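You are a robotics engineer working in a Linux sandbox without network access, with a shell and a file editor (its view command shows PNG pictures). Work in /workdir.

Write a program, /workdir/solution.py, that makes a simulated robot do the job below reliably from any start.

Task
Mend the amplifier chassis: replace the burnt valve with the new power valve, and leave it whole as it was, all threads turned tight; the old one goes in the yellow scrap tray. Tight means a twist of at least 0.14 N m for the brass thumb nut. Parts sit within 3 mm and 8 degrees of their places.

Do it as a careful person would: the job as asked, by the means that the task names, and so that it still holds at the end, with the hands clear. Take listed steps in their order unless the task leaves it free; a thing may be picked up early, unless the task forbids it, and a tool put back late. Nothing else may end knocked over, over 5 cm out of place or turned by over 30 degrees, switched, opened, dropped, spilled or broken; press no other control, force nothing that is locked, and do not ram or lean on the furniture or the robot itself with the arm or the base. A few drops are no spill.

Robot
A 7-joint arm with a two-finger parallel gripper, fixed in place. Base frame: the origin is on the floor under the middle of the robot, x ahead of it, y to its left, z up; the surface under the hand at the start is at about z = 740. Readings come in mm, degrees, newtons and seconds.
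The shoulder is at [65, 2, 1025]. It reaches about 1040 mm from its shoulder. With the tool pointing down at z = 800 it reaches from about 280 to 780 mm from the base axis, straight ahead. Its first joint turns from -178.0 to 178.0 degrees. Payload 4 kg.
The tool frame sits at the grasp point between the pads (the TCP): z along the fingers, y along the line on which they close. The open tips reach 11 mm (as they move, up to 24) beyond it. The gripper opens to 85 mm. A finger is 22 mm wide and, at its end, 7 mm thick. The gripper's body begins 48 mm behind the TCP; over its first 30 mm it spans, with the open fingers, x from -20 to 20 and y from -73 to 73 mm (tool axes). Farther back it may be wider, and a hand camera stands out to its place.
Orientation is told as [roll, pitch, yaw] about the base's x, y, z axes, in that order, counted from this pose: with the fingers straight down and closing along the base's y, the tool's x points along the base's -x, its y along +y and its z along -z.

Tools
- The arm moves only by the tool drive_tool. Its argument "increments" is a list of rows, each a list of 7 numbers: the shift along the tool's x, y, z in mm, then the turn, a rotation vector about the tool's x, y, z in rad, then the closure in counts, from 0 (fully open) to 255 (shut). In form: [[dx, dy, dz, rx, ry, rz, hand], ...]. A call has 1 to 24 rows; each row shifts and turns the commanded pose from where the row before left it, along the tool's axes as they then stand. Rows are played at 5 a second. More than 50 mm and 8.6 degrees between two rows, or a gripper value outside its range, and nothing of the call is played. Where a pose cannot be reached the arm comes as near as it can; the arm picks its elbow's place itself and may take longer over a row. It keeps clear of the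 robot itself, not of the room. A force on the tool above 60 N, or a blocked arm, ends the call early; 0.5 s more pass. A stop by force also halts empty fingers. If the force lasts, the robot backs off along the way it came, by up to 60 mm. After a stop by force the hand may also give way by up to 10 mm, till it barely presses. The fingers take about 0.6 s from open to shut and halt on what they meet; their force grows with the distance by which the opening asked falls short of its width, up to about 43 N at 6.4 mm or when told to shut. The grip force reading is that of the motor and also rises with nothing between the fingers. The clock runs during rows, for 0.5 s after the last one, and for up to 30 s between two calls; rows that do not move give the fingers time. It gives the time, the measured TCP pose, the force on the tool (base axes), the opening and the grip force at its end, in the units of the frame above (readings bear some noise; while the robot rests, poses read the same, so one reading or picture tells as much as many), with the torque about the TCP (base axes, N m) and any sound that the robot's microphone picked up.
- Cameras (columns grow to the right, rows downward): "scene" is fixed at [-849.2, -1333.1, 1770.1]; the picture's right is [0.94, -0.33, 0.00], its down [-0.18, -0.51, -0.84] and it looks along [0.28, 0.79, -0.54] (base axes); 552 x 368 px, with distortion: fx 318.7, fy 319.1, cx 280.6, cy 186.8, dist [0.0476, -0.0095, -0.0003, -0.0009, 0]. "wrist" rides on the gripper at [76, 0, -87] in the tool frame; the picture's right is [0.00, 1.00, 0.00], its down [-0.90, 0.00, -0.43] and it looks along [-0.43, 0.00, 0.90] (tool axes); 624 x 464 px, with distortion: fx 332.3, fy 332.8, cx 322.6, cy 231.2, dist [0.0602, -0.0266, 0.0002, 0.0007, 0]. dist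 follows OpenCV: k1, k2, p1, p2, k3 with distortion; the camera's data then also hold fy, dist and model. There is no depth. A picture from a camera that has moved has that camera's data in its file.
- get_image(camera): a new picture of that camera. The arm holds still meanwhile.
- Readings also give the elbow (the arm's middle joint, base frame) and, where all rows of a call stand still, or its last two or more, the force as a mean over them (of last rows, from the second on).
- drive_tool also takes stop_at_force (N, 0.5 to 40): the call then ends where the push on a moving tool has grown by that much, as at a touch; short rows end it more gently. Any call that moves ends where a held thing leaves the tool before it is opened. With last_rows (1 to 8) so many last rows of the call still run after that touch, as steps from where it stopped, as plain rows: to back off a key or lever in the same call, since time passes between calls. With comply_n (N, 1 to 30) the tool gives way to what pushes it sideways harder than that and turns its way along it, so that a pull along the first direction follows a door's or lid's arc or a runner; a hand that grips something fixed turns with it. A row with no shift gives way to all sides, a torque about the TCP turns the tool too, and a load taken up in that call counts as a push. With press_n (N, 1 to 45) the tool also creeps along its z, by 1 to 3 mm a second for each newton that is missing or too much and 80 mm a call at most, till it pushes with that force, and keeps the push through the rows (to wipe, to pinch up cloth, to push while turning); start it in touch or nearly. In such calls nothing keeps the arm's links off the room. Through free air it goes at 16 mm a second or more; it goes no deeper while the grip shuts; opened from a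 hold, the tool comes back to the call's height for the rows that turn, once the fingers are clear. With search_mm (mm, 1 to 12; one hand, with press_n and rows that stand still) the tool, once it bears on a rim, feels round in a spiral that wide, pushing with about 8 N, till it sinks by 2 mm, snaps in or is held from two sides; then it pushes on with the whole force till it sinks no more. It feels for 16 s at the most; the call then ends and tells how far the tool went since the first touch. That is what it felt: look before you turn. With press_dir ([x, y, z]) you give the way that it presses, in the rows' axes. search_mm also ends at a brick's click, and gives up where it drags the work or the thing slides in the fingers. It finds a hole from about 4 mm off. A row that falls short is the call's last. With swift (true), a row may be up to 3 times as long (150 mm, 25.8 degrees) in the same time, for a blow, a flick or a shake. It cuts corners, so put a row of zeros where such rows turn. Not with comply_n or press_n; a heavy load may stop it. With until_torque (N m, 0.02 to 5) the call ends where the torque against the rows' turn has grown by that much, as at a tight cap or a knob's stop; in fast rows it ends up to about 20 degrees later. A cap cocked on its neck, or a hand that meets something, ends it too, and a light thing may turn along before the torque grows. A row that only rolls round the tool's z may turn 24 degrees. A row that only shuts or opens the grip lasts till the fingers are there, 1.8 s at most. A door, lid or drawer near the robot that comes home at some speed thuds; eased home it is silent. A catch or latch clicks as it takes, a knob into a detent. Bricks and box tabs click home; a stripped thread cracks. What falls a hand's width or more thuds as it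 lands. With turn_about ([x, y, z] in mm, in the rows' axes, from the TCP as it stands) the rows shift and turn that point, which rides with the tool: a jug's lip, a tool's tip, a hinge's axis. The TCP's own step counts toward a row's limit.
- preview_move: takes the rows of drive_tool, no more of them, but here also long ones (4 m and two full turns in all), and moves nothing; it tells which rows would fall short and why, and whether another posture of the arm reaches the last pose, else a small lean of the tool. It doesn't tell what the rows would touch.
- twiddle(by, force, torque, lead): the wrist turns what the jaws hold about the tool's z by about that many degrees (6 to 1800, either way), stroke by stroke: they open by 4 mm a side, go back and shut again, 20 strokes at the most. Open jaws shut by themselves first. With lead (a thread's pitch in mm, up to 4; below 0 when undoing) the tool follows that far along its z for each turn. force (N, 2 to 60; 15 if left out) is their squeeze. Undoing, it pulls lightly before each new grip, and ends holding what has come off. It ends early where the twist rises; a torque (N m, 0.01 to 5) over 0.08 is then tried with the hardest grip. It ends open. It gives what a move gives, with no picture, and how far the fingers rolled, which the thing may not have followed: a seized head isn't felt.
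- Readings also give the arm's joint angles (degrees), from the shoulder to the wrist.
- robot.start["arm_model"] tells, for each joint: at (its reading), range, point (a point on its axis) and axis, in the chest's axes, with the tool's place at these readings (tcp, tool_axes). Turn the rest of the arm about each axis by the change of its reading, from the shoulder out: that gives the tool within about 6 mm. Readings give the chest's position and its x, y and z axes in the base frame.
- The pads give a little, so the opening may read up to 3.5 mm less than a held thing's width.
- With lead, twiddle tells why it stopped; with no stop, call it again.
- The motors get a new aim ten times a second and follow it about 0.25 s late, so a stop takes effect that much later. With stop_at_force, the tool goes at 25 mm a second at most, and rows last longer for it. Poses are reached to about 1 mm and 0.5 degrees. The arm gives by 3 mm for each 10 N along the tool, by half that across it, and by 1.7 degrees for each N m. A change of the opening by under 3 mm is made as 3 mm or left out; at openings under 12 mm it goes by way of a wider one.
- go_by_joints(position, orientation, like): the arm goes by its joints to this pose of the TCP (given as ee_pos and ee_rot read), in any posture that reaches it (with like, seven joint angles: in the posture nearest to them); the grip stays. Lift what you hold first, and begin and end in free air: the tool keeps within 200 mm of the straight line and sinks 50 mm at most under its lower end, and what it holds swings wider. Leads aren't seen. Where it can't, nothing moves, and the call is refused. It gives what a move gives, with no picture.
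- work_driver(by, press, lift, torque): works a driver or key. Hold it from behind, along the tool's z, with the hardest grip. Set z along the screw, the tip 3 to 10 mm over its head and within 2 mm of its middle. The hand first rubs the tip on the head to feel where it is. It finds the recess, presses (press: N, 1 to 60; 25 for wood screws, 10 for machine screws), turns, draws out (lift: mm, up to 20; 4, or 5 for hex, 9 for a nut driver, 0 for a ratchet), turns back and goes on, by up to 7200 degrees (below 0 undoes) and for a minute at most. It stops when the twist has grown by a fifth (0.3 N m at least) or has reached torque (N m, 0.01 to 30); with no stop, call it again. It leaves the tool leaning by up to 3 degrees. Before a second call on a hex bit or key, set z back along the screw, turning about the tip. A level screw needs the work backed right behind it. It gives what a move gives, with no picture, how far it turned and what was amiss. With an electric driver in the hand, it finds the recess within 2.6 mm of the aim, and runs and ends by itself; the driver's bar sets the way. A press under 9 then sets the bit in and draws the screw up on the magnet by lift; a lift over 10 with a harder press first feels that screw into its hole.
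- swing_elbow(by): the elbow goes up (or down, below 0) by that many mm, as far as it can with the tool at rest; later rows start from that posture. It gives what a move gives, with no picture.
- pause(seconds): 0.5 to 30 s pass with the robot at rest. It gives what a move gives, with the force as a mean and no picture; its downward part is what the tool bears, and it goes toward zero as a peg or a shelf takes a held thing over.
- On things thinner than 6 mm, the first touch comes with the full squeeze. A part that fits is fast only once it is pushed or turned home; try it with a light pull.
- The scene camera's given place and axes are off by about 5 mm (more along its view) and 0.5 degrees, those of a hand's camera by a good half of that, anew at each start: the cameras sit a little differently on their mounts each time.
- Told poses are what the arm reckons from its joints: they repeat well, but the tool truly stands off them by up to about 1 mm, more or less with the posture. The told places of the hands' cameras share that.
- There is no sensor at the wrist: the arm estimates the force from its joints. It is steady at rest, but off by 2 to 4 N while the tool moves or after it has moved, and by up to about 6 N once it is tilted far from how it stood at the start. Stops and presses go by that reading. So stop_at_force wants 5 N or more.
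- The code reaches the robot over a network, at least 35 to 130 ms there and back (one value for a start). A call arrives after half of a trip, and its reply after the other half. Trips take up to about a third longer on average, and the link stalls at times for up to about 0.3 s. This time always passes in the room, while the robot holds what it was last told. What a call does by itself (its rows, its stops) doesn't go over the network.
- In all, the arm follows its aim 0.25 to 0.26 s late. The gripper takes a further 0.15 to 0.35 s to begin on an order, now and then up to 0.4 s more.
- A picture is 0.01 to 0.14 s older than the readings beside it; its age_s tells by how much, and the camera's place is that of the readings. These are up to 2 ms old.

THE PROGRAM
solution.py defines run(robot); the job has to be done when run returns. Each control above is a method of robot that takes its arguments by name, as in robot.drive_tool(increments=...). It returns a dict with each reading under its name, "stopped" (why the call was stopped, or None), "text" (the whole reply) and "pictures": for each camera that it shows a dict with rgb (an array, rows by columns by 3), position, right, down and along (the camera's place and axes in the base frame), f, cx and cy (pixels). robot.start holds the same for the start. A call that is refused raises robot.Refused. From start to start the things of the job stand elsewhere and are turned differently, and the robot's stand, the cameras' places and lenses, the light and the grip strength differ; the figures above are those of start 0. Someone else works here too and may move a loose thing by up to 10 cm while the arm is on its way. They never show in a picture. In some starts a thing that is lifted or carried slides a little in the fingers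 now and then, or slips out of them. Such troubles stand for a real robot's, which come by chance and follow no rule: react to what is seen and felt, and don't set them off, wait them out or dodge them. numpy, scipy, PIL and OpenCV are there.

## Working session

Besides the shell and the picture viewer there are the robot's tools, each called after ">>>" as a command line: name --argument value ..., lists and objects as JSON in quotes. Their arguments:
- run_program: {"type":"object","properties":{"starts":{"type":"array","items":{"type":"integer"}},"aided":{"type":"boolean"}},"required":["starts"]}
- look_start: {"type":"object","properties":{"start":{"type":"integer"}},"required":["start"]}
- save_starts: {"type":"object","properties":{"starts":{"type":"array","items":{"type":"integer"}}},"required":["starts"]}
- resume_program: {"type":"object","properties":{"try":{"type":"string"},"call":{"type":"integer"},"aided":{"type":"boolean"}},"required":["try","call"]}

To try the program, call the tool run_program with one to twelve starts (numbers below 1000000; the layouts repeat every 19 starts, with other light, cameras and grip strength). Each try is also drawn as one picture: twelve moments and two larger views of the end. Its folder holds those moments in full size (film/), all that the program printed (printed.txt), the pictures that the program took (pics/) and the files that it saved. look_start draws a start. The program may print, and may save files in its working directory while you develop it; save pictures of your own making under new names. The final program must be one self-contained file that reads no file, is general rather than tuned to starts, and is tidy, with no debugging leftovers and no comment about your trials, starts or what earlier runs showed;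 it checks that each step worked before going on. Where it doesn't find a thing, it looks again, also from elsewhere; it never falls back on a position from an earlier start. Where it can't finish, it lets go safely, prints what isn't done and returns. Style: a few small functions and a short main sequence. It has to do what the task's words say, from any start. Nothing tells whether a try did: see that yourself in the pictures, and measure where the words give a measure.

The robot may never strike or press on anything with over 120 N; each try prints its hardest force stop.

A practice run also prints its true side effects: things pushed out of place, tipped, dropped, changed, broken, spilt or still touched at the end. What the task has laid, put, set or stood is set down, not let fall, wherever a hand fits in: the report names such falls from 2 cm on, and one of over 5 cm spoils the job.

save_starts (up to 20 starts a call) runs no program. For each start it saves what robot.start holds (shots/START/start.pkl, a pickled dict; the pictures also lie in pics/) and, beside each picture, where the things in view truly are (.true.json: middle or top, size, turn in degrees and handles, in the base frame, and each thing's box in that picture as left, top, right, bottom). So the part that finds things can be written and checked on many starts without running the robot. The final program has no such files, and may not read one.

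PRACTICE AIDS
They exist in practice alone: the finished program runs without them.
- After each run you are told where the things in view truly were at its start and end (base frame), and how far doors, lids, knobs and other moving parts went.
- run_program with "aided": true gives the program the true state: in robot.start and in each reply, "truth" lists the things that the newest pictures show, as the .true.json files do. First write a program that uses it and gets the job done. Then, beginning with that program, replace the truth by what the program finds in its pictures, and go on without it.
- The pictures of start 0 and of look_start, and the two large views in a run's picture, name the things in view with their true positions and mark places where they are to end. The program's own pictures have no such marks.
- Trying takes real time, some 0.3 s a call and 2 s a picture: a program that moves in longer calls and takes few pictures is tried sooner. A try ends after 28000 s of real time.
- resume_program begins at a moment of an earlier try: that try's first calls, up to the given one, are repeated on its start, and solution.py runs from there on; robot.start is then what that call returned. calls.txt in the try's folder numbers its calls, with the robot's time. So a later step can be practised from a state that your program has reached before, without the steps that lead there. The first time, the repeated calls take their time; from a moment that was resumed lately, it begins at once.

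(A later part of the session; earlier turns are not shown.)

```bash
cd /workdir && cat src/50_find.py
```

```text
# ---------------------------------------------------------------- finding things

def lookouts(arm, pose, distance):
    """Views (view, place looked at, distance): close over a pose, from farther off and other sides, then all over."""
    places = [(pose, scale * distance, slant, side)
              for scale, slant, side in ((1, 0, None), (1.7, 0, 90), (1.7, 20, -90), (2, 20, 180))]
    places += [(arm.bench["board"] @ shift(x, y), 380, 0, None)
               for x, y in ((0, -90), (220, -40), (220, 100), (0, 120), (-220, 100), (-220, -40))]
    for where, far, slant, side in places:
        yield arm.view_of(where[:3, 3], far, slant, side and outward(where) + side), where, far


def is_close(view, pose, distance):
    """Whether a view shows a place from near by and near its middle."""
    x, y, z = place(inv(view.camera), pose[:3, 3])
    return z < 1.4 * distance and np.hypot(x, y + 0.14 * z) < z / 5


def find(arm, kind, guess):
    """Look for a thing that stands level on the board."""
    for view, where, far in lookouts(arm, guess, kind.distance):
        pose = kind.sight(view, flat(*where[:2, 3], yaw_of(guess), guess[2, 3]), 0.6 * far)
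        if pose is not None and not is_close(view, pose, kind.distance):
            pose = kind.sight(arm.view_of(pose[:3, 3], kind.distance), pose, 30)
        if pose is not None:
            return pose
    raise Failed(f"the {kind.name} was not found")


def find_board(arm):
    """Look around for the grey board; gives a view of it."""
    view, first = arm.look(), outward(arm.pose)
    for side in sorted(range(-120, 121, 40), key=lambda side: abs(side - first)):
        for _ in range(3):
            score, guess = next(BOARD.search(view, shift(z=MAT), 850))
            if score < 0.25:
                break
            view = arm.view_of(guess[:3, 3], BOARD.distance)
            board = BOARD.sight(view, guess, 60)
            if board is not None:
                arm.bench["board"] = facing(board, outward(board) - 90)
                return view
        view = arm.view_of(place(flat(*SHOULDER[:2], side), (550, 0, MAT)), BOARD.distance)
    raise Failed("the board was not found")


def find_chassis(arm):
    """Find the chassis again, in case it has been moved with all that is on it."""
    bench = arm.bench
    old, new = bench["chassis"], find(arm, CHASSIS, bench["chassis"])
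    if gap(old, new)[0] > 3 or gap(old, new)[1] > 1.5:
        bench.update({name: new @ inv(old) @ pose for name, pose in bench.items() if pose[2, 3] > PLATE - 1})


def find_tray(arm):
    arm.bench["tray"] = find(arm, TRAY, arm.bench["tray"])


def calibrate(arm):
    """Work out the camera's mounting error and the chassis' exact pose from views of the two nuts."""
    bench = arm.bench
    near = min(map(bench.seat, STUDS), key=lambda pose: norm(pose[:2, 3]))
    views = [arm.view_of(bench.on_chassis(0, NUT_TOP)[:3, 3], GUARD.distance)]
    for side, height in ((60, 140), (60, 55), (-60, 55), (-120, 110)):
        arm.travel(shift(*near[:3, 3]) @ shift(z=height) @ hand(outward(near) + side))
        views.append(arm.look())
    seen = [(view, x, NUT.sight(view, bench.seat(name), 18)) for view in views for name, x in STUDS.items()]
    seen = [(view, x, view.pixels(nut[:3, 3])) for view, x, nut in seen if nut is not None]

    def misses(numbers):
        chassis = bench.on_chassis(0, NUT_TOP) @ flat(*numbers[6:])
        return np.concatenate([view.pixels(place(chassis, (x, 0, 0)), view.told @ twist(numbers[:6])) - pixel
                               for view, x, pixel in seen] + [numbers[:3] / 6, numbers[3:6] / 0.6])

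    fit = least_squares(misses, np.zeros(9), loss="soft_l1")
    if len(seen) < 5 or len({x for _, x, _ in seen}) < 2 or np.median(np.abs(fit.fun)) > 1:
        raise Failed("the nuts were not seen well enough")
    arm.mount, bench["chassis"] = fit.x[:6], bench["chassis"] @ flat(*fit.x[6:])


def survey(arm):
    """Find board, chassis, tray and block."""
    bench = arm.bench
    bench.clear()
    view = find_board(arm)
    _, guess = next(GUARD.search(view, raised(bench["board"], GUARD_TOP - MAT), 300))
    bench["chassis"] = find(arm, CHASSIS, raised(guess, PLATE - GUARD_TOP))
    bench["guard"] = bench.seat("guard")
    calibrate(arm)
    bench.update({name: bench.seat(name) for name in ("guard", *STUDS)})
    bench["good valve"], bench["burnt valve"] = (bench.on_chassis(x, SOCKET_TOP) for x in (-SOCKET_X, SOCKET_X))
    _, bench["tray"] = next(TRAY.search(view, raised(bench["board"], 20), 380))
    bench["block"] = bench["new valve"] = bench["board"] @ BLOCK_ON_BOARD


def tell_valves_apart(arm):
    """The burnt valve is the one with a milky instead of a black dome."""
    bench, names = arm.bench, ("burnt valve", "good valve")
    dome = np.array([circle(0, 0, 64.2 + 11.9 * np.cos(a), 13.7 * np.sin(a), 12) for a in (0.2, 0.4, 0.6, 0.8)])
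    for slant in (0, 20, 30):
        view = arm.view_of(bench.on_chassis(0, GUARD_TOP)[:3, 3], 200, slant)
        shades = [np.median(view.colours(place(bench[name], dome)).min(axis=2)) + 10 for name in names]
        if max(shades) > 1.8 * min(shades):
            bench["good valve"], bench["burnt valve"] = (bench[names[i]] for i in np.argsort(shades))
            return
    raise Failed("neither valve looks burnt")


# ---------------------------------------------------------------- finding loose parts

def seen_resting(bench, name, view, pose, below):
    """A part's pose moved along the line of sight till it rests on what is lower than that height."""
    for _ in range(2):
        ray = pose[:3, 3] - view.camera[:3, 3]
        pose = shift(*ray / ray[2] * (bench.rest(name, pose, below) - pose)[2, 3]) @ pose
    return pose


def spotted(bench, name, view, where, half):
    """Where a view shows a part on the board, the plate or higher up: (level pose, floor there), likeliest first."""
    kind, found = kind_of(name), []
    for floor in (floor for floor in (MAT, PLATE, GUARD_TOP) if floor < view.camera[2, 3] - 90):
        for score, pose in PARTS[name].matches(view, flat(*where[:2, 3], 0, floor + RESTING[kind]), half):
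            lying = seen_resting(bench, name, view, pose @ USUAL[kind], floor + 10)
            pose = lying @ inv(USUAL[kind])
            x, y, _ = place(inv(bench["board"]), pose[:3, 3])
            if (abs(x) < 420 and abs(y) < 200 and lowest(name, lying) > floor - 45
                    and bench.buried(pose[:3, 3], view.camera[:3, 3], name) < 5):
                found.append((-score, len(found), pose, floor))
    return [match[2:] for match in sorted(found)]


def examine(arm, name, view, guess, floor):
    """The exact pose of a part spotted in a close view, or None; one that lies askew takes a second view."""
    bench, kind, usual = arm.bench, PARTS[name], USUAL[kind_of(name)]
    seat = facing(bench.seat(name), yaw_of(guess))
    seats = [seat] if norm(seat[:2, 3] - guess[:2, 3]) < 15 and floor > PLATE else []
    pose, quality = fit_pose([view], kind.outline, [*seats, guess @ usual], kind.leeway)
    if quality > kind.quality + 0.2:
        return pose
    guesses = [seen_resting(bench, name, view, guess @ rest, below) for below in (floor + 10, np.inf) for rest in kind.rests]
    guesses = list({each.round().tobytes(): each for each in guesses}.values())
    aside = arm.view_of(guess[:3, 3], kind.distance, 30)
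    pose, quality = fit_pose([view, aside], kind.outline, guesses, (5, 5, 8, 8, 8, 8))
    if askew(name, pose) < 8:
        level = pose @ inv(usual)
        pose = flat(*level[:2, 3], yaw_of(level), level[2, 3]) @ usual
    rested = bench.rest(name, pose, lowest(name, pose) + 5)
    return None if quality < kind.quality else rested if gap(pose, rested)[0] < 5 else pose


def find_lying(arm, name):
    """Find a part on the board, beside it or on the chassis, whichever way up it lies."""
    bench, distance, usual = arm.bench, PARTS[name].distance, USUAL[kind_of(name)]
    last = bench[name]
    for view, where, far in lookouts(arm, last @ inv(usual), distance):
        for guess, floor in spotted(bench, name, view, where, 0.7 * far)[:2]:
            close, bench[name] = view, guess @ usual
            if not is_close(view, guess, distance):
                close = arm.view_of(guess[:3, 3], distance)
            for guess, floor in spotted(bench, name, close, guess, distance / 5)[:1]:
                pose = examine(arm, name, close, guess, floor)
                if pose is not None:
                    return pose
        bench[name] = last
    raise Missing(f"the {name} was not found")


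def sight(view, name, pose):
    """The exact pose of a part that should rest at about this one."""
    leeway = (3, 3, 0, 0, 0, 0 if is_upright(pose) and name != "guard" else 3)
    seen, quality = fit_pose([view], PARTS[name].outline, [pose], leeway)
    if quality < 0.5:
        raise Failed(f"the {name} is not where it should be")
    return seen


def find_in_socket(arm, name):
    """The pose of a valve that stands in the free socket, be it only half in; None if it does not."""
    socket = arm.bench.seat(name)
    views = [arm.view_of(place(socket, (0, 0, 40)), 170, 35, yaw_of(socket) + side) for side in (50, 130)]
    leaning = [socket @ flat(0, 0, yaw, 9) @ turn("y", 14) for yaw in range(0, 360, 45)]
    valve, quality = fit_pose(views, PARTS[name].outline, [socket, raised(socket, 10), *leaning], (2, 2, 3, 3, 3, 0))
    return valve if quality > 0.55 else None


def find_in_block(arm):
    """The pose of the new valve, turned by its stripe, if it stands in its block; None if it does not."""
    block, stripe, valve = arm.bench["block"], yaw_of(arm.bench["new valve"]) + 90, None
    for yaw in sorted(outward(block) + np.array([15, 115, -115]), key=lambda yaw: abs(wrap(yaw - stripe))):
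        view = arm.view_of(place(block, (0, 0, 25)), 180, 40, yaw)
        score, seen = next(BLOCK.search(view, block, 20))
        with suppress(Failed):
            valve = sight(view, "new valve", seen if score > BLOCK.least else block)
            striped = with_stripe(view, valve)
            if striped is not None:
                return striped
        if valve is None:
            return None
    return flat(*valve[:2, 3], outward(block) + 90, BLOCK_TOP)


def is_over(pose, seat):
    return is_upright(pose) and norm(pose[:2, 3] - seat[:2, 3]) < 30


def locate(arm, name):
    """Find a part again, beginning where it was last."""
    bench, pose = arm.bench, None
    if name == "new valve" and is_over(bench[name], bench["block"]):
        pose = find_in_block(arm)
    elif kind_of(name) == "valve" and is_over(bench[name], bench.seat(name)):
        pose = find_in_socket(arm, name)
    bench[name] = find_lying(arm, name) if pose is None else pose
```

```bash
cd /workdir && cat src/60_handle.py
```

```text
# ---------------------------------------------------------------- ways to hold a part

def top_grasp(name, yaw):
    """The hand straight over a nut or the guard."""
    return shift(z=GRIP_HEIGHT[kind_of(name)]) @ hand(yaw)


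def valve_grasp(along, side, lean):
    """The hand on a valve: that far up, the camera that far round from the stripe, leaning off the valve's axis."""
    return shift(z=along) @ hand(90 + side, -lean) @ shift(z=-15)


def stands_up(grasp):
    """Whether a valve in this grasp can be set upright with the hand well over the bench."""
    return grasp[2, 2] < -0.55 and grasp[2, 0] < 0 and grasp[2, 3] > 40


def set_down(name, held, most=78):
    """A held part's pose over a floor at the origin, as near to how it usually lies as the hand can lean."""
    kind, up = kind_of(name), held[:3, 2]
    if kind == "valve":
        up = unit(up * up[2] - (0, 0, 1))
    leans = np.linspace(min(most, np.degrees(np.arccos(np.clip(-up[2], -1, 1)))), 0, 14)
    axis = unit(np.cross(up, (0, 0, -1)))
    ups = Rotation.from_rotvec(-leans[:, None] * axis, degrees=True).apply((0, 0, -1))
    part = (place(held, POINTS[kind]) @ ups.T).min(axis=0)
    fingers = (hand_points(OPENING[kind] - 4) @ ups.T).min(axis=0) - 1.5
    best = np.argmax(np.minimum(fingers - part, -5))
    pose = DOWN @ twist(np.r_[0, 0, 0, leans[best] * axis]) @ held
    return shift(*-place(pose, POINTS[kind]).mean(axis=0)[:2], -min(part[best], fingers[best])) @ pose


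def grip_lines(kind):
    """Where the fingers can close on a part, in its frame: (cost, point, direction)."""
    across = circle(0, 0, 0, 1, 28)[:14]
    if kind == "guard":
        return [(abs(x) / 30 + 2 * way[2], (x, 0, -8.5), way) for x in range(-72, 73, 18) for way in np.eye(3)[1:]]
    if kind == "nut":
        return [(0, (0, 0, -4.5), way) for way in across] + [(2, (0, 0, -6.5), np.eye(3)[2])]
    return [(abs(along - 46) / 10, (0, 0, along), way) for along in (10, 32, 38, 44, 50, 56, 62) for way in across]


def pinches(name, pose):
    """Tool poses (cost, pose) that close on a part where it lies, as deep as its floor lets the fingers go."""
    kind = kind_of(name)
    fingers, tip, floor = hand_points(WIDTH[kind]), fingertip(WIDTH[kind]), lowest(name, pose) + 1.2
    for (cost, point, way), flip in product(grip_lines(kind), (1, -1)):
        point, y = place(pose, point), flip * pose[:3, :3] @ way
        if abs(y[2]) > 0.46:
            continue
        z, over = unit(y * y[2] - (0, 0, 1)), shift(*point)
        over[:3, :3] = np.c_[np.cross(y, z), y, z]
        for lean in (0, -12, 12, -25, 25, -37, 37, -47, 47, -58, 58):
            tool = over @ turn("y", lean) @ shift(z=-10 - abs(lean) / 7.5)
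            tool = raised(tool, max(0, floor - place(tool, fingers)[:, 2].min()))
            x, _, depth = place(inv(tool), point)
            if abs(x) < 9.5 and depth < tip - 1.5 and place(inv(tool) @ pose, POINTS[kind])[:, 2].min() > -44:
                yield cost + 4 * abs(y[2]) + (lean / 50) ** 2 + max(0, depth - tip + 6) / 2, tool


def loose_grasps(name, pose):
    """Grasps (cost, tool pose in the part's frame) of a part that lies anyhow; the cheap ones can set it right."""
    for cost, tool in pinches(name, pose):
        grasp = inv(pose) @ tool
        if name == "new valve":
            yield cost + (((180 - tilt_of(grasp)) / 50) ** 2 if stands_up(grasp) else 10), grasp
        else:
            yield cost + askew(name, set_down(name, inv(grasp))) / 8, grasp


# ---------------------------------------------------------------- taking and setting down

def plan_grasp(arm, name, grasps):
    """Open the fingers for a part; gives the way to the best of the grasps (cost, tool pose in its frame), or None."""
    part = arm.bench[name]
    arm.grip(OPENING[kind_of(name)])
    return arm.choose([(cost, [part @ grasp @ BACK, part @ grasp]) for cost, grasp in grasps], 1.5, name)


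def reach_for(arm, name, grasps):
    """Bring the open fingers round a part, making sure on the way that it is still there."""
    bench = arm.bench
    poses = plan_grasp(arm, name, grasps)
    if poses is None:
        raise Missing(f"the {name} is out of reach")
    grasp = inv(bench[name]) @ poses[1]
    arm.travel(*poses)
    first = sight(arm.look(), name, bench[name])
    arm.settle(between(first @ grasp, first @ grasp @ BACK, 0.7))
    bench[name] = sight(arm.look(), name, first)
    if gap(first, bench[name])[0] > 3:
        raise Failed(f"the {name} has moved")
    if arm.move(bench[name] @ grasp, 5, stop_at_force=10) and gap(arm.pose, bench[name] @ grasp)[0] > 3:
        arm.draw_back()
        raise Failed(f"the fingers met something on their way to the {name}")


def take(arm, name, grasps):
    """Grip a part and lift it straight off its place."""
    reach_for(arm, name, grasps)
    opened = arm.opening
    width = np.ptp(place(inv(arm.pose) @ arm.bench[name], POINTS[kind_of(name)])[:, 1])
    arm.grip(0)
    if not -7 < arm.width - width < 2.5:
        arm.grip(opened)
        arm.draw_back()
        raise Failed(f"the {name} is not between the fingers")
    arm.hold(name, arm.bench[name])
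    lift(arm)


def lift(arm):
    name, start = arm.load, arm.aim
    if arm.move(raised(start, 25), 4, stop_at_force=38):
        arm.move(start, 4, stop_at_force=10)
        arm.release()
        raise Failed(f"the {name} does not come free")


def check_load(arm):
    """Measure how the upright load sits in the fingers, down which it may have slid; gives the view."""
    view, name = arm.look(), arm.load
    leeway = {"nut": (0.5, 0.5, 4, 0, 0, 0), "guard": (2, 2, 3, 1, 1, 1), "valve": (2, 2, 3, 1.5, 1.5, 1.5)}
    guesses = [raised(arm.carried, -slid) for slid in range(0, 25, 6)]
    pose, quality = fit_pose([view], PARTS[name].outline, guesses, leeway[kind_of(name)])
    if quality < 0.5:
        raise Failed(f"the {name} is not seen in the fingers")
    arm.hold(name, pose)
    return view


def hover(arm, places, height=40, room=0.5):
    """Carry the load to that height over the best of the places (cost, pose); gives that place."""
    tools = [(cost, arm.carrying(pose)) for cost, pose in places]
    poses = arm.choose([(cost, [raised(tool, height), tool, tool @ BACK]) for cost, tool in tools], room)
    if poses is None:
        raise Failed(f"no place for the {arm.load} is in reach")
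    arm.travel(*poses)
    return poses[1] @ arm.held


def height_over(arm, seat):
    return arm.carried[2, 3] - seat[2, 3]


def put_down(arm, places):
    """Set the load down on the best of the places."""
    seat = hover(arm, places, 30, 4.5)
    for _ in range(3):
        arm.move(arm.carrying(raised(seat, -5)), 4, stop_at_force=7)
        if height_over(arm, seat) < 6:
            break
    if height_over(arm, seat) > 20:
        raise Failed(f"something is in the way of the {arm.load}")
    arm.release()


def touch_down(arm, seat, start):
    """Lower the load from a height over its seat until it touches."""
    arm.settle(arm.carrying(raised(seat, start)))
    arm.move(arm.carrying(raised(seat, -3)), 2, stop_at_force=7)


def lower(arm, seat, start, enough):
    """Lower the load onto its seat, feeling for the way in if it stops short; tells if it is in."""
    touch_down(arm, seat, start)
    if height_over(arm, seat) > enough:
        arm.press(10, search_mm=3)
    return height_over(arm, seat) <= enough


def open_places(bench, kind):
    """Level poses (cost, pose) on the mat where a kind of part lies free; better near the robot and off the edge."""
    plan, things = place(USUAL[kind], POINTS[kind]) * (1, 1, 0), bench.things()
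    for y, x, yaw in product(range(-110, 111, 20), range(-280, 281, 20), range(0, 360, 30)):
        inside = np.min((305, 150) - np.abs(place(flat(x, y, yaw), plan)[:, :2]))
        spot = bench["board"] @ flat(x, y, yaw)
        room = min(inside, clearance(spot, plan, things)) if inside > 10 else 0
        if room > 10:
            far = max(0, norm(spot[:2, 3] - SHOULDER[:2]) - 550)
            yield far / 50 + (40 - room) / 10 + max(0, -70 - y) / 40, spot


def free_spots(arm, name, tool, held):
    """Poses (cost, pose) to which a part is soon carried from this tool pose, and where it can be taken again."""
    kind, rest = kind_of(name), set_down(name, held)
    again = sorted(loose_grasps(name, rest), key=lambda option: option[0])[:4]
    costs, spots = zip(*[(cost, spot @ rest) for cost, spot in open_places(arm.bench, kind)], (np.inf, rest))
    start, ends = (tool @ held)[:3, 3], np.array(spots)[:, :3, 3]
    crossing = arm.bench.buried(np.r_[start[:2], PLATE - 5], ends * (1, 1, 0) + (0, 0, PLATE - 5), name)
    turns = np.array([gap(tool, spot @ inv(held))[1] for spot in spots])
    costs = costs + norm(ends - start, axis=1) / 100 + crossing / 40 + turns / 100 + 1.5 * (turns > 50)
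    for i in np.argsort(costs)[:-1]:
        if np.isfinite(arm.effort(spots[i] @ inv(held), kind)):
            effort = min(cost - again[0][0] + arm.effort(spots[i] @ grasp, kind) for cost, grasp in again)
            if np.isfinite(effort):
                yield costs[i] + effort, spots[i]


def park(arm):
    """Set the load down on a free part of the mat; a nut so that it leaves the best place to the guard."""
    bench = arm.bench
    spots = list(islice(free_spots(arm, arm.load, arm.pose, arm.held), 250))
    if arm.load in STUDS and bench.is_mounted("guard"):
        grasp = min(guard_grasps(bench), key=lambda option: option[0])[1]
        wanted = islice(free_spots(arm, "guard", bench["guard"] @ grasp, inv(grasp)), 60)
        for _, kept in sorted(wanted, key=lambda option: option[0])[:1]:
            kept = part_solids("guard", 0, kept)
            spots = [(cost - min(20, clearance(spot, POINTS["nut"], kept)), spot) for cost, spot in spots]
    put_down(arm, spots)


def lay_out(arm, name, grasps):
    """See to it that a nut or the guard, unless it is mounted, lies on the mat where grasps(bench) can take it."""
    bench = arm.bench
    for _ in range(5):
        locate(arm, name)
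        on_mat = askew(name, bench[name]) < 1 and abs(lowest(name, bench[name]) - MAT) < 2
        if bench.is_mounted(name) or on_mat and plan_grasp(arm, name, grasps(bench)) is not None:
            return
        take(arm, name, loose_grasps(name, bench[name]))
        park(arm)
    raise Failed(f"the {name} could not be laid the right way up")
```

```bash
cd /workdir && cat src/70_job.py; cat build.sh; cat devtail.py; cat dev_drop.py
```

```text
# ---------------------------------------------------------------- the new valve

def standing_grasps(sides):
    return [(abs(side) / 20 + abs(lean - 20) / 15 + (along - 46) / 8, valve_grasp(along, side, lean))
            for side in sides for lean in (15, 20, 25, 35, 45) for along in (46, 50, 54, 58)]


def plugging_grasps(bench):
    """Grasps that show the camera the stripe and leave the hand room at the socket."""
    solids = chassis_solids(bench["chassis"]) + Bench.shapes["valve"](bench["good valve"])
    fingers, grasps = hand_points(OPENING["valve"]), []
    for cost, grasp in standing_grasps(range(-50, 51, 10)):
        tool = bench.seat("new valve") @ grasp
        room = min(clearance(pose, fingers, solids) for pose in steps_between(tool, tool @ BACK, 14))
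        if room > 2.5:
            grasps.append((cost + posture([raised(tool, 40), tool])[0] + 0.6 * max(0, 6 - room), grasp))
    return [(cost, grasp) for cost, grasp in grasps if np.isfinite(cost)]


def check_stripe(arm):
    """Measure how the upright valve sits in the fingers, with its stripe if that is in sight; gives the view."""
    view = check_load(arm)
    striped = with_stripe(view, arm.carried)
    if striped is not None:
        arm.hold(arm.load, striped)
    return view


def stand_in_block(arm):
    """Stand the held valve in its block, turned as far as the arm allows to where it is easily taken for the socket."""
    block, grasps = arm.bench["block"], sorted(plugging_grasps(arm.bench), key=lambda option: option[0])[:50]
    places = [flat(*block[:2, 3], yaw, BLOCK_TOP) for yaw in range(0, 360, 10)]
    hover(arm, [(0, pose) for pose in places], 45)
    check_stripe(arm)
    efforts = [(min(cost + arm.effort(pose @ grasp, "valve") for cost, grasp in grasps), pose) for pose in places]
    seat = hover(arm, [(min(cost + gap(pose, other)[1] / 4 for cost, other in efforts), pose) for pose in places], 45)
    for _ in range(3):
        seen = BLOCK.sight(check_load(arm), block, 12)
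        arm.bench["block"] = block = block if seen is None else seen
        seat[:2, 3] = block[:2, 3]
        if lower(arm, seat, 18, 4):
            return arm.release()
        arm.move(arm.carrying(raised(seat, 45)), 5)
    raise Failed("the new valve does not go into its block")


def put_by(arm):
    """Free the hand: the new valve goes into its block if it can, anything else onto the mat."""
    if arm.load == "new valve" and stands_up(inv(arm.held)):
        with suppress(Failed):
            stand_in_block(arm)
    if arm.load:
        park(arm)


def ready_spare(arm):
    """Get the new valve to stand in its block so that it can be taken for the socket; gives the grasps for that."""
    bench, name = arm.bench, "new valve"
    grasps = plugging_grasps(bench)
    for _ in range(8):
        locate(arm, name)
        if is_over(bench[name], bench["block"]) and plan_grasp(arm, name, grasps) is not None:
            return grasps
        standing = is_upright(bench[name])
        take(arm, name, standing_grasps(range(-180, 180, 10)) if standing else loose_grasps(name, bench[name]))
        put_by(arm)
    raise Failed("the new valve could not be set upright")


def push_home(arm, socket):
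    """Push the held valve down the rest of its way; tells if it is home."""
    for force in (32, 40):
        if 1.5 < height_over(arm, socket) < 12.5 and "snap" in arm.press(force):
            break
    return height_over(arm, socket) < 2.5


def plug_in(arm):
    """Push the held valve into the socket, stripe to the front and a little to the back so that its key clears."""
    socket = arm.bench.seat("new valve")
    hover(arm, [(0, socket)], 45)
    for aside in ((0, 1.2), (0, 2.2), (1, 1.2), (-1, 1.2), (0, 0), (0, 1.2, 3), (0, 1.2, -3)):
        seat = SOCKET.sight(check_stripe(arm), socket, 10)
        if seat is None:
            raise Failed("the socket is not where it should be")
        if place(inv(arm.held), (0, 0, 15))[2] > 62:
            raise Failed("the new valve has slid down the fingers")
        touch_down(arm, seat @ flat(*aside), 17)
        if push_home(arm, seat):
            check_load(arm)
            arm.settle(arm.carrying(flat(*seat[:2, 3], yaw_of(arm.carried), arm.carried[2, 3])))
            return arm.release()
        arm.move(raised(arm.pose, 40 - height_over(arm, seat)), 4)
    raise Failed("the new valve does not go into its socket")


def fit_spare(arm):
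    """Plug the new valve into the free socket and see that it stands home and upright; if not, push it so."""
    bench, name = arm.bench, "new valve"
    if not bench.is_mounted(name):
        take(arm, name, ready_spare(arm))
        plug_in(arm)
    for tilt in (2.5, 4, 6):
        locate(arm, name)
        if not bench.is_mounted(name):
            break
        if bench[name][2, 3] < SOCKET_TOP + 2 and tilt_of(bench[name]) < tilt:
            return
        reach_for(arm, name, standing_grasps(range(-90, 91, 10)))
        arm.grip(0)
        arm.hold(name, bench[name])
        arm.settle(arm.carrying(flat(*arm.carried[:2, 3], yaw_of(arm.carried), arm.carried[2, 3])))
        arm.press(32)
        arm.release()
    raise Failed("the new valve is not home in its socket")


# ---------------------------------------------------------------- the burnt valve

def tray_places(arm):
    """Poses (cost, pose) for the held valve on the tray's floor, level or with one end a little raised."""
    tray = arm.bench["tray"]
    for rest in (set_down(arm.load, arm.held, lean) for lean in range(25, 70, 10)):
        for yaw in range(0, 360, 10):
            pose = flat(*tray[:2, 3], yaw_of(tray) + yaw, TRAY_FLOOR) @ rest
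            if askew(arm.load, pose) < 25 and clearance(pose, POINTS["valve"], tray_solids(tray)[1:]) > 4:
                yield askew(arm.load, pose) / 5, pose


def lay_in_tray(arm):
    hover(arm, tray_places(arm), 150)
    seen = TRAY.sight(arm.look(past_load=True), arm.bench["tray"], 110)
    arm.bench["tray"] = find(arm, TRAY, arm.bench["tray"]) if seen is None else seen
    put_down(arm, tray_places(arm))


def scrap(arm):
    """Pull the burnt valve, or pick it up, until it is seen to lie in the tray."""
    bench, name = arm.bench, "burnt valve"
    for _ in range(4):
        find_tray(arm)
        if not bench.is_mounted(name):
            locate(arm, name)
        if np.all(np.abs(place(inv(bench["tray"]) @ bench[name], [(0, 0, 0), (0, 0, 64)])) < (60, 45, 20)):
            return
        upright = [(abs(side) / 60 + (45 - lean) / 5 + (along - 48) / 8, valve_grasp(along, side, lean))
                   for side in range(-180, 180, 10) for lean in (25, 35, 45) for along in (48, 52, 56)]
        take(arm, name, upright if is_upright(bench[name]) else loose_grasps(name, bench[name]))
        lay_in_tray(arm)
    raise Failed("the burnt valve does not stay in the tray")


def remove_burnt_valve(arm):
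    """Scrap the burnt valve; if it is out and gets lost from sight, it is looked for again at the end."""
    with suppress(Missing):
        scrap(arm)
    if arm.bench.is_mounted("burnt valve"):
        raise Failed("the burnt valve is still in its socket")


# ---------------------------------------------------------------- guard and nuts

def guard_grasps(bench):
    grasps = top_grasp("guard", 0), top_grasp("guard", 180)
    return [(min(posture([bench.seat("guard") @ grasp])[0], 50), grasp) for grasp in grasps]


def remove_guard(arm):
    if arm.bench.is_mounted("guard"):
        take(arm, "guard", guard_grasps(arm.bench))
        park(arm)
    lay_out(arm, "guard", guard_grasps)
    if arm.bench.is_mounted("guard"):
        raise Failed("the guard is still on its studs")


def fit_guard(arm):
    bench = arm.bench
    lay_out(arm, "guard", guard_grasps)
    if not bench.is_mounted("guard"):
        take(arm, "guard", guard_grasps(bench))
        seat = hover(arm, [(0, bench.seat("guard") @ turn("z", yaw)) for yaw in (0, 180)], 45)
        check_load(arm)
        if not lower(arm, seat, 22, 2.5):
            arm.move(raised(arm.pose, 30), 5)
            raise Failed("the guard does not go onto its studs")
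        arm.release()


def turning_grasp(bench, name, sense):
    """The grasp of a nut from which the wrist has a whole swing left in that sense."""
    return top_grasp(name, outward(bench.seat(name)) - 60 * sense - yaw_of(bench[name]))


def nut_grasps(name, bench):
    return [(abs(off) / 40, turn("z", off) @ turning_grasp(bench, name, 1)) for off in range(-180, 180, 15)]


def unscrew(arm, name):
    """Turn a nut up its stud till it comes off in the fingers."""
    bench = arm.bench
    reach_for(arm, name, [(0, turning_grasp(bench, name, -1))])
    while bench[name][2, 3] < NUT_TOP + THREAD - PITCH:
        arm.spin(-1)
        bench[name] = raised(bench[name], PITCH * SWING / 360)
    if not any("come off" in arm.twiddle(-720) for _ in range(2)):
        arm.grip(OPENING["nut"])
        arm.draw_back()
        raise Failed(f"the {name} does not come off")
    arm.opening = 0
    arm.hold(name, arm.pose @ inv(top_grasp(name, 0)))
    lift(arm)


def remove_nut(arm, name):
    """Undo a nut and park it; one that falls out of reach may have to wait till the chassis is open."""
    if arm.bench.is_mounted(name):
        unscrew(arm, name)
        park(arm)
    with suppress(Missing):
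        lay_out(arm, name, partial(nut_grasps, name))
    if arm.bench.is_mounted(name):
        raise Failed(f"the {name} is still on its stud")


def gather_nuts(arm):
    for name in STUDS:
        if abs(lowest(name, arm.bench[name]) - MAT) > 2 or askew(name, arm.bench[name]) > 1:
            lay_out(arm, name, partial(nut_grasps, name))


def set_on_stud(arm, name):
    """Bring a nut onto the start of its thread and leave the open fingers round it."""
    bench = arm.bench
    take(arm, name, nut_grasps(name, bench))
    stud = raised(bench.seat(name), THREAD)
    seat = hover(arm, [(0, flat(*stud[:2, 3], yaw_of(hand(outward(stud) - 60) @ arm.held), stud[2, 3]))], 35)
    check_load(arm)
    if not lower(arm, seat, 13, 3):
        arm.move(raised(arm.pose, 30), 5)
        raise Failed(f"the {name} does not go onto its stud")
    bench[name], arm.load = flat(*arm.carried[:2, 3], 0, stud[2, 3]), None
    arm.grip(WIDTH["nut"] + 10)
    arm.settle(bench[name] @ turning_grasp(bench, name, 1))


def tighten(arm, name):
    """Turn the nut between the fingers down until a further twist no longer moves it."""
    bench = arm.bench
    while bench[name][2, 3] > NUT_TOP + 1.2 * PITCH:
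        arm.spin(1)
        bench[name] = raised(bench[name], -PITCH * SWING / 360)
    bench[name] = flat(*bench[name][:2, 3], 0, NUT_TOP)
    tight = False
    for _ in range(8):
        was_tight, tight = tight, "torque" in arm.twiddle(720, torque=TIGHT)
        if was_tight and tight and abs(arm.state["fingers rolled"]) < 90:
            return arm.draw_back()
        if arm.width < WIDTH["nut"] / 2:
            break
        arm.move(raised(arm.pose, NUT_TOP + GRIP_HEIGHT["nut"] - arm.pose[2, 3]))
    arm.draw_back()
    raise Failed(f"the {name} does not get tight")


def fit_nut(arm, name):
    lay_out(arm, name, partial(nut_grasps, name))
    if arm.bench.is_mounted(name):
        reach_for(arm, name, [(0, turning_grasp(arm.bench, name, 1))])
    else:
        set_on_stud(arm, name)
    tighten(arm, name)


# ---------------------------------------------------------------- the job

def attempt(arm, step):
    """Do a step; if it fails, look where the chassis is now, free the hand and go on from the state reached."""
    for left in range(5, -1, -1):
        try:
            put_by(arm)
            return step(arm)
        except (Failed, arm.robot.Refused) as failure:
            print(f"Trouble: {failure}.")
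            if not left:
                raise
        if step is not survey:
            with suppress(Failed, arm.robot.Refused):
                find_chassis(arm)


def hands_clear(arm):
    """Set down what is held, where it is if there is no better place, and go up."""
    with suppress(Failed, arm.robot.Refused):
        put_by(arm)
    if arm.load:
        arm.move(raised(arm.pose, TABLE - lowest(arm.load, arm.carried)), 5, stop_at_force=7)
        arm.release()
    arm.go_up()
    arm.move(raised(arm.pose, 40))


def run(robot):
    arm = Arm(robot, Bench())
    steps = [("find the things", survey),
             ("stand the new valve ready", ready_spare),
             *[(f"take off the {name}", partial(remove_nut, name=name)) for name in STUDS],
             ("take off the guard", remove_guard),
             ("tell which valve is burnt", tell_valves_apart),
             ("take out the burnt valve", remove_burnt_valve),
             ("have both nuts at hand", gather_nuts),
             ("plug in the new valve", fit_spare),
             ("put the guard back", fit_guard),
             *[(f"tighten the {name}", partial(fit_nut, name=name)) for name in STUDS],
             ("see the burnt valve lie in the tray", scrap)]
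    try:
        while steps:
            attempt(arm, steps[0][1])
            del steps[0]
        print("The amplifier is mended.")
    except (Failed, robot.Refused):
        print("Not done: " + "; ".join(task for task, _ in steps) + ".")
    with suppress(Failed, robot.Refused):
        hands_clear(arm)
#!/bin/bash
# build.sh [extra files]  -> solution.py
cd /workdir; cat src/[0-9]*.py "$@" > solution.py; python3 -m py_compile solution.py


# ---- development logging
import pickle as _pk, sys as _sys, time as _time
np.set_printoptions(precision=2,suppress=True,linewidth=200)
_look=Arm.look; _note=Arm.note; _N=[0]; _T=[None]; _L=open('log.txt','w',buffering=1)
_W0=_time.time()
def log(*a): print(*a,file=_L)
def _chain(n=4):
    f=_sys._getframe(2); out=[]
    while f and len(out)<n:
        if f.f_code.co_name not in ('<lambda>','run','_look2','_note2','_run_code','<module>','<listcomp>','attempt','main') and not f.f_code.co_name.startswith('_'): out.append(f.f_code.co_name)
        f=f.f_back
    return '<'.join(out)
def _look2(self,past_load=False):
    r=self.robot.get_image(camera='wrist'); pic=r['pictures']['wrist']; _T[0]=r.get('truth')
    tag=_chain()
    _pk.dump(dict(pic={k:v for k,v in pic.items()},tool=self.pose,w=self.width,mount=self.mount,truth=_T[0],tag=tag,bench=dict(self.bench),load=self.load,held=self.held),open(f'v{_N[0]:03d}.pkl','wb'))
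    log(f'  [look {_N[0]}] {tag}'); _N[0]+=1
    b=[list(product(*zip(low,high))) for low,high in finger_boxes(self.width)]+(self.load_points() if past_load else [])
    return View(pic,self.mount,[place(self.pose,p) for p in b])
def _note2(self,r):
    keys=('time_s','ee_pos','ee_rot','contact_force','torque','gripper_width','grip_force','joint angles','elbow','chest','joints allow','mean force')
    extra=' | '.join(l[:160] for l in r['text'].split('\n') if not l.startswith(keys))
    log('    t%.0f'%r['time_s'],'W%.0f'%(_time.time()-_W0),_chain(3),r['ee_pos'],r['ee_rot'],'F',r['contact_force'],'Tz',r['torque'][2],'w',r['gripper_width'],'q',np.int32(r['joint angles']).tolist(),extra)
    return _note(self,r)
Arm.look=_look2; Arm.note=_note2
def truth(name):
    return [t for t in (_T[0] or []) if name in t['name']]
def tr(name):
    for t in truth(name): log('      TRUE',t['name'],t.get('centre',t.get('top')),t.get('yaw'),t.get('tilt'))
def xyz(p): return None if p is None else '%.1f %.1f %.1f yaw %.1f z-axis %s'%(*p[:3,3],yaw_of(p),p[:3,2].round(3))


# ---- experiment: drop things on their way and record how they land
import random as _rnd
FUSE=[None]
class Dropped(Exception): pass
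_move,_bj=Arm.move,Arm.by_joints
def _let_fall(self,rows):
    name=self.load; pose=self.carried; self.load=None
    self.note(self.robot.drive_tool(increments=rows))
    self.aim=self.pose; FUSE[0]=None; self.bench[name]=fallen(name,self.pose@self.held)
    log('DROP',name,'from',place(inv(self.bench['chassis']),(self.pose@self.held)[:3,3]).round())
    self.grip(0)
    raise Dropped(name)
def _move2(self,pose,step=35,**o):
    if not self.load or FUSE[0] is None: return _move(self,pose,step,**o)
    way=steps_between(self.aim,pose,step); rows=[]
    for k,(a,b) in enumerate(zip(way,way[1:])):
        FUSE[0]-=max(gap(a@self.held,b@self.held)[0],gap(a,b)[1])
        if FUSE[0]<=0 and k<20:
            self.opening0=self.opening
            rows=[self.row(inv(c)@d) for c,d in zip(way[:k],way[1:k+1])]; self.opening=self.width+9
            rows+=[self.row(inv(c)@d) for c,d in zip(way[k:k+2],way[k+1:k+3])]+[self.row()]*2
            _let_fall(self,rows)
    return _move(self,pose,step,**o)
def _bj2(self,pose,q,splits=2):
    if not self.load or FUSE[0] is None or splits==0: return _bj(self,pose,q,splits)
    far=max(gap(self.carried,pose@self.held)[0],gap(self.pose,pose)[1])
    if FUSE[0]<far:
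        qq=self.joints+(q-self.joints)*max(FUSE[0],0)/far; FUSE[0]=None
        _bj(self,tool_pose(qq),qq); self.opening=self.width+9; _let_fall(self,[self.row()]*3)
    FUSE[0]-=far
    return _bj(self,pose,q,splits)
Arm.move,Arm.by_joints=_move2,_bj2
TN={'nut':'brass thumb nut','guard':'red valve guard','new valve':'power valve','burnt valve':'burnt valve'}
def true_of(arm,name):
    ts=[t for t in _T[0] or [] if t['name']==TN.get(name,TN.get(kind_of(name)))]
    others=[p for n,p in arm.bench.items() if n!=name and kind_of(n)==kind_of(name) and 'burnt' not in n and 'burnt' not in name]
    ts=[t for t in ts if all(norm(np.array(t['centre'])[:2]-p[:2,3])>9 for p in others)]
    return min(ts,key=lambda t:norm(np.array(t['centre'])[:2]-arm.bench[name][:2,3])) if ts else None
def record(arm,name):
    arm.grip(40); last=arm.bench.pop(name)
    arm.move(raised(arm.pose,30))
    for k,(target,dist) in enumerate(((last[:3,3],400),(arm.bench['board'][:3,3],560))):
        arm.bench.pop(name,None); arm.view_of(target,dist); arm.bench[name]=last; t=true_of(arm,name)
        if t: break
    if t is None: log('LANDED',name,'not seen'); return None
    c=np.array(t['centre'],float)
    log('LANDED',name,'chassis',place(inv(arm.bench['chassis']),c).round(),'board',place(inv(arm.bench['board']),c).round(),'tilt',t['tilt'],'z',t['foot_top_z'],'yaw',t['yaw'],'view',_N[0])
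    arm.bench[name]=fallen(name,flat(*c[:2],t['yaw'])); arm.bench[name][2,3]+=c[2]-(MAT+{'nut':6.5,'guard':8.5,'valve':15}[kind_of(name)])
    d={'nut':180,'guard':280,'valve':220}[kind_of(name)]
    with suppress(Failed):
        arm.view_of(c,d); arm.view_of(c,d,30)
    return t
def carry_and_drop(arm,name,places):
    target=min(places,key=lambda o:o[0])[1]; c=arm.carried
    L=max(0,CLEAR_HEIGHT+15-c[2,3])+norm(c[:2,3]-target[:2,3])+max(0,CLEAR_HEIGHT+15-target[2,3]-30)
    FUSE[0]=_rnd.uniform(0,L)
    try:
        hover(arm,places,30); FUSE[0]=0; arm.move(raised(arm.aim,-4))
    except Dropped: return record(arm,name)
    finally: FUSE[0]=None
def drag_test(arm,name):
    b=arm.bench; find_loose(arm,name); t0=true_of(arm,name); thing=b[name]; arm.grip(0)
    top=place(thing,(0,0,40))+(0,0,14) if kind_of(name)=='valve' else thing[:3,3]
    across=bearing(thing[:2,2])+90 if kind_of(name)=='valve' else yaw_of(thing)+90
    opts=[]
    for a in (0,180,45,135,225,315):
        d=40*np.array([np.cos(np.radians(across+a)),np.sin(np.radians(across+a)),0])
        room=clearance(shift(*d)@thing,POINTS[kind_of(name)],b.solids(name)[1:])
        if room<3 or place(inv(b['board']),top+d)[1]<-110: continue
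        for y in (0,180):
            p=shift(*top)@shift(z=24.4)@hand(across+y)
            opts.append((a%180/20,[raised(p,20),p,shift(*d)@p]))
    poses=arm.choose(opts,2,name)
    if poses is None: return log('DRAG none')
    arm.travel(*poses); arm.move(raised(poses[1],-4),2,stop_at_force=6)
    d=poses[2][:3,3]-poses[1][:3,3]; f=_rnd.choice((5,10))
    arm.move(shift(*d)@arm.pose,4,press_n=f); arm.aim=arm.pose
    arm.move(raised(arm.pose,30),10); arm.view_of(top+d,220); t1=true_of(arm,name)
    log('DRAG',name,'N',f,'asked',d.round(),'got',t1 and np.array(t1['centre'])-t0['centre'],t1 and (t0['yaw'],t1['yaw'],t1['tilt']))
    b[name]=shift(*d)@thing
def _spin(self,sense):
    roll,lead=turn("z",sense*SWING/10),shift(z=sense*PITCH*SWING/360)
    self.note(self.robot.drive_tool(increments=[self.row(step,0) for step in [np.eye(4)]+[roll]*10])) if False else None
    r=self.robot.drive_tool(increments=[self.row(step,0) for step in [np.eye(4)]+[roll]*10]); log('   SPIN torque',r['torque'],r['contact_force'],r['gripper_width'],r['grip_force'],r['ee_rot'])
    self.aim=self.aim@lead
    self.note(self.robot.drive_tool(increments=[self.row(step) for step in [np.eye(4),lead]+[inv(roll)]*10]))
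Arm.spin=_spin
def spots(arm,kind):
    return [(c,laid(arm,s) if kind=='valve' else s) for c,s in free_spots(arm,kind)]
def flat_on_mat(t,kind): return t and t['foot_top_z'][0]<752 and t['foot_top_z'][0]>748 and (t['tilt']<5 if kind!='valve' else abs(t['tilt']-90)<5)
def run(robot):
    _rnd.seed(str(robot.start['ee_pos'])+str(robot.start['pictures']['wrist']['f']))
    arm=Arm(robot,Bench()); b=arm.bench; attempt(arm,survey); find_spare(arm); find_loose(arm,'tray')
    def guarded(f,*a):
        try: f(*a)
        except Failed as e:
            log('FAILED',f.__name__,a,e); FUSE[0]=None
            if arm.load:
                with suppress(Failed): park(arm)
    def nut(name):
        reach_for(arm,name,[(0,nut_grasp(b[name],60))])
        while b[name][2,3]<NUT_TOP+THREAD-PITCH:
            arm.spin(-1); b[name]=raised(b[name],PITCH*SWING/360)
        arm.look(); log('NUT after spins',true_of(arm,name))
        if not any("come off" in arm.twiddle(-720) for _ in range(7)): raise Failed('stuck')
        arm.opening=0; arm.hold(name,arm.pose@inv(shift(z=NUT_HEIGHT)@DOWN)); lift(arm)
        t=carry_and_drop(arm,name,spots(arm,'nut'))
        for k in range(2):
            if not flat_on_mat(t,'nut'): return
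            find_loose(arm,name); take(arm,name,[(0,nut_grasp(b[name],side)) for side in range(-180,180,15)])
            stud=b.on_chassis(STUDS[name],NUT_TOP+THREAD)
            t=carry_and_drop(arm,name,[(0,flat(*stud[:2,3],yaw_of(hand(outward(stud)-60)@arm.held),stud[2,3]))])
        if flat_on_mat(t,'nut') and name=='left nut': drag_test(arm,name)
    def guard():
        take(arm,'guard',guard_grasps(b)); t=carry_and_drop(arm,'guard',spots(arm,'guard'))
        for k in range(3):
            if not flat_on_mat(t,'guard'): return
            if k==0: drag_test(arm,'guard')
            find_loose(arm,'guard'); take(arm,'guard',guard_grasps(b))
            t=carry_and_drop(arm,'guard',[(0,b.on_chassis(0,GUARD_TOP))])
    def burnt():
        take(arm,"burnt valve",[(abs(side)/60+(45-lean)/5,valve_grasp(along,side,lean,15)) for side in range(-180,180,10) for lean in (25,35,45) for along in (52,56)])
        t=carry_and_drop(arm,'burnt valve',list(tray_places(arm)))
        if flat_on_mat(t,'valve'): drag_test(arm,'burnt valve')
    def new():
        take(arm,'new valve',ready_spare(arm)); carry_and_drop(arm,'new valve',[(0,b.socket())])
    for name in STUDS: guarded(nut,name)
    guarded(guard); guarded(burnt); guarded(new)
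    arm.go_up()
```

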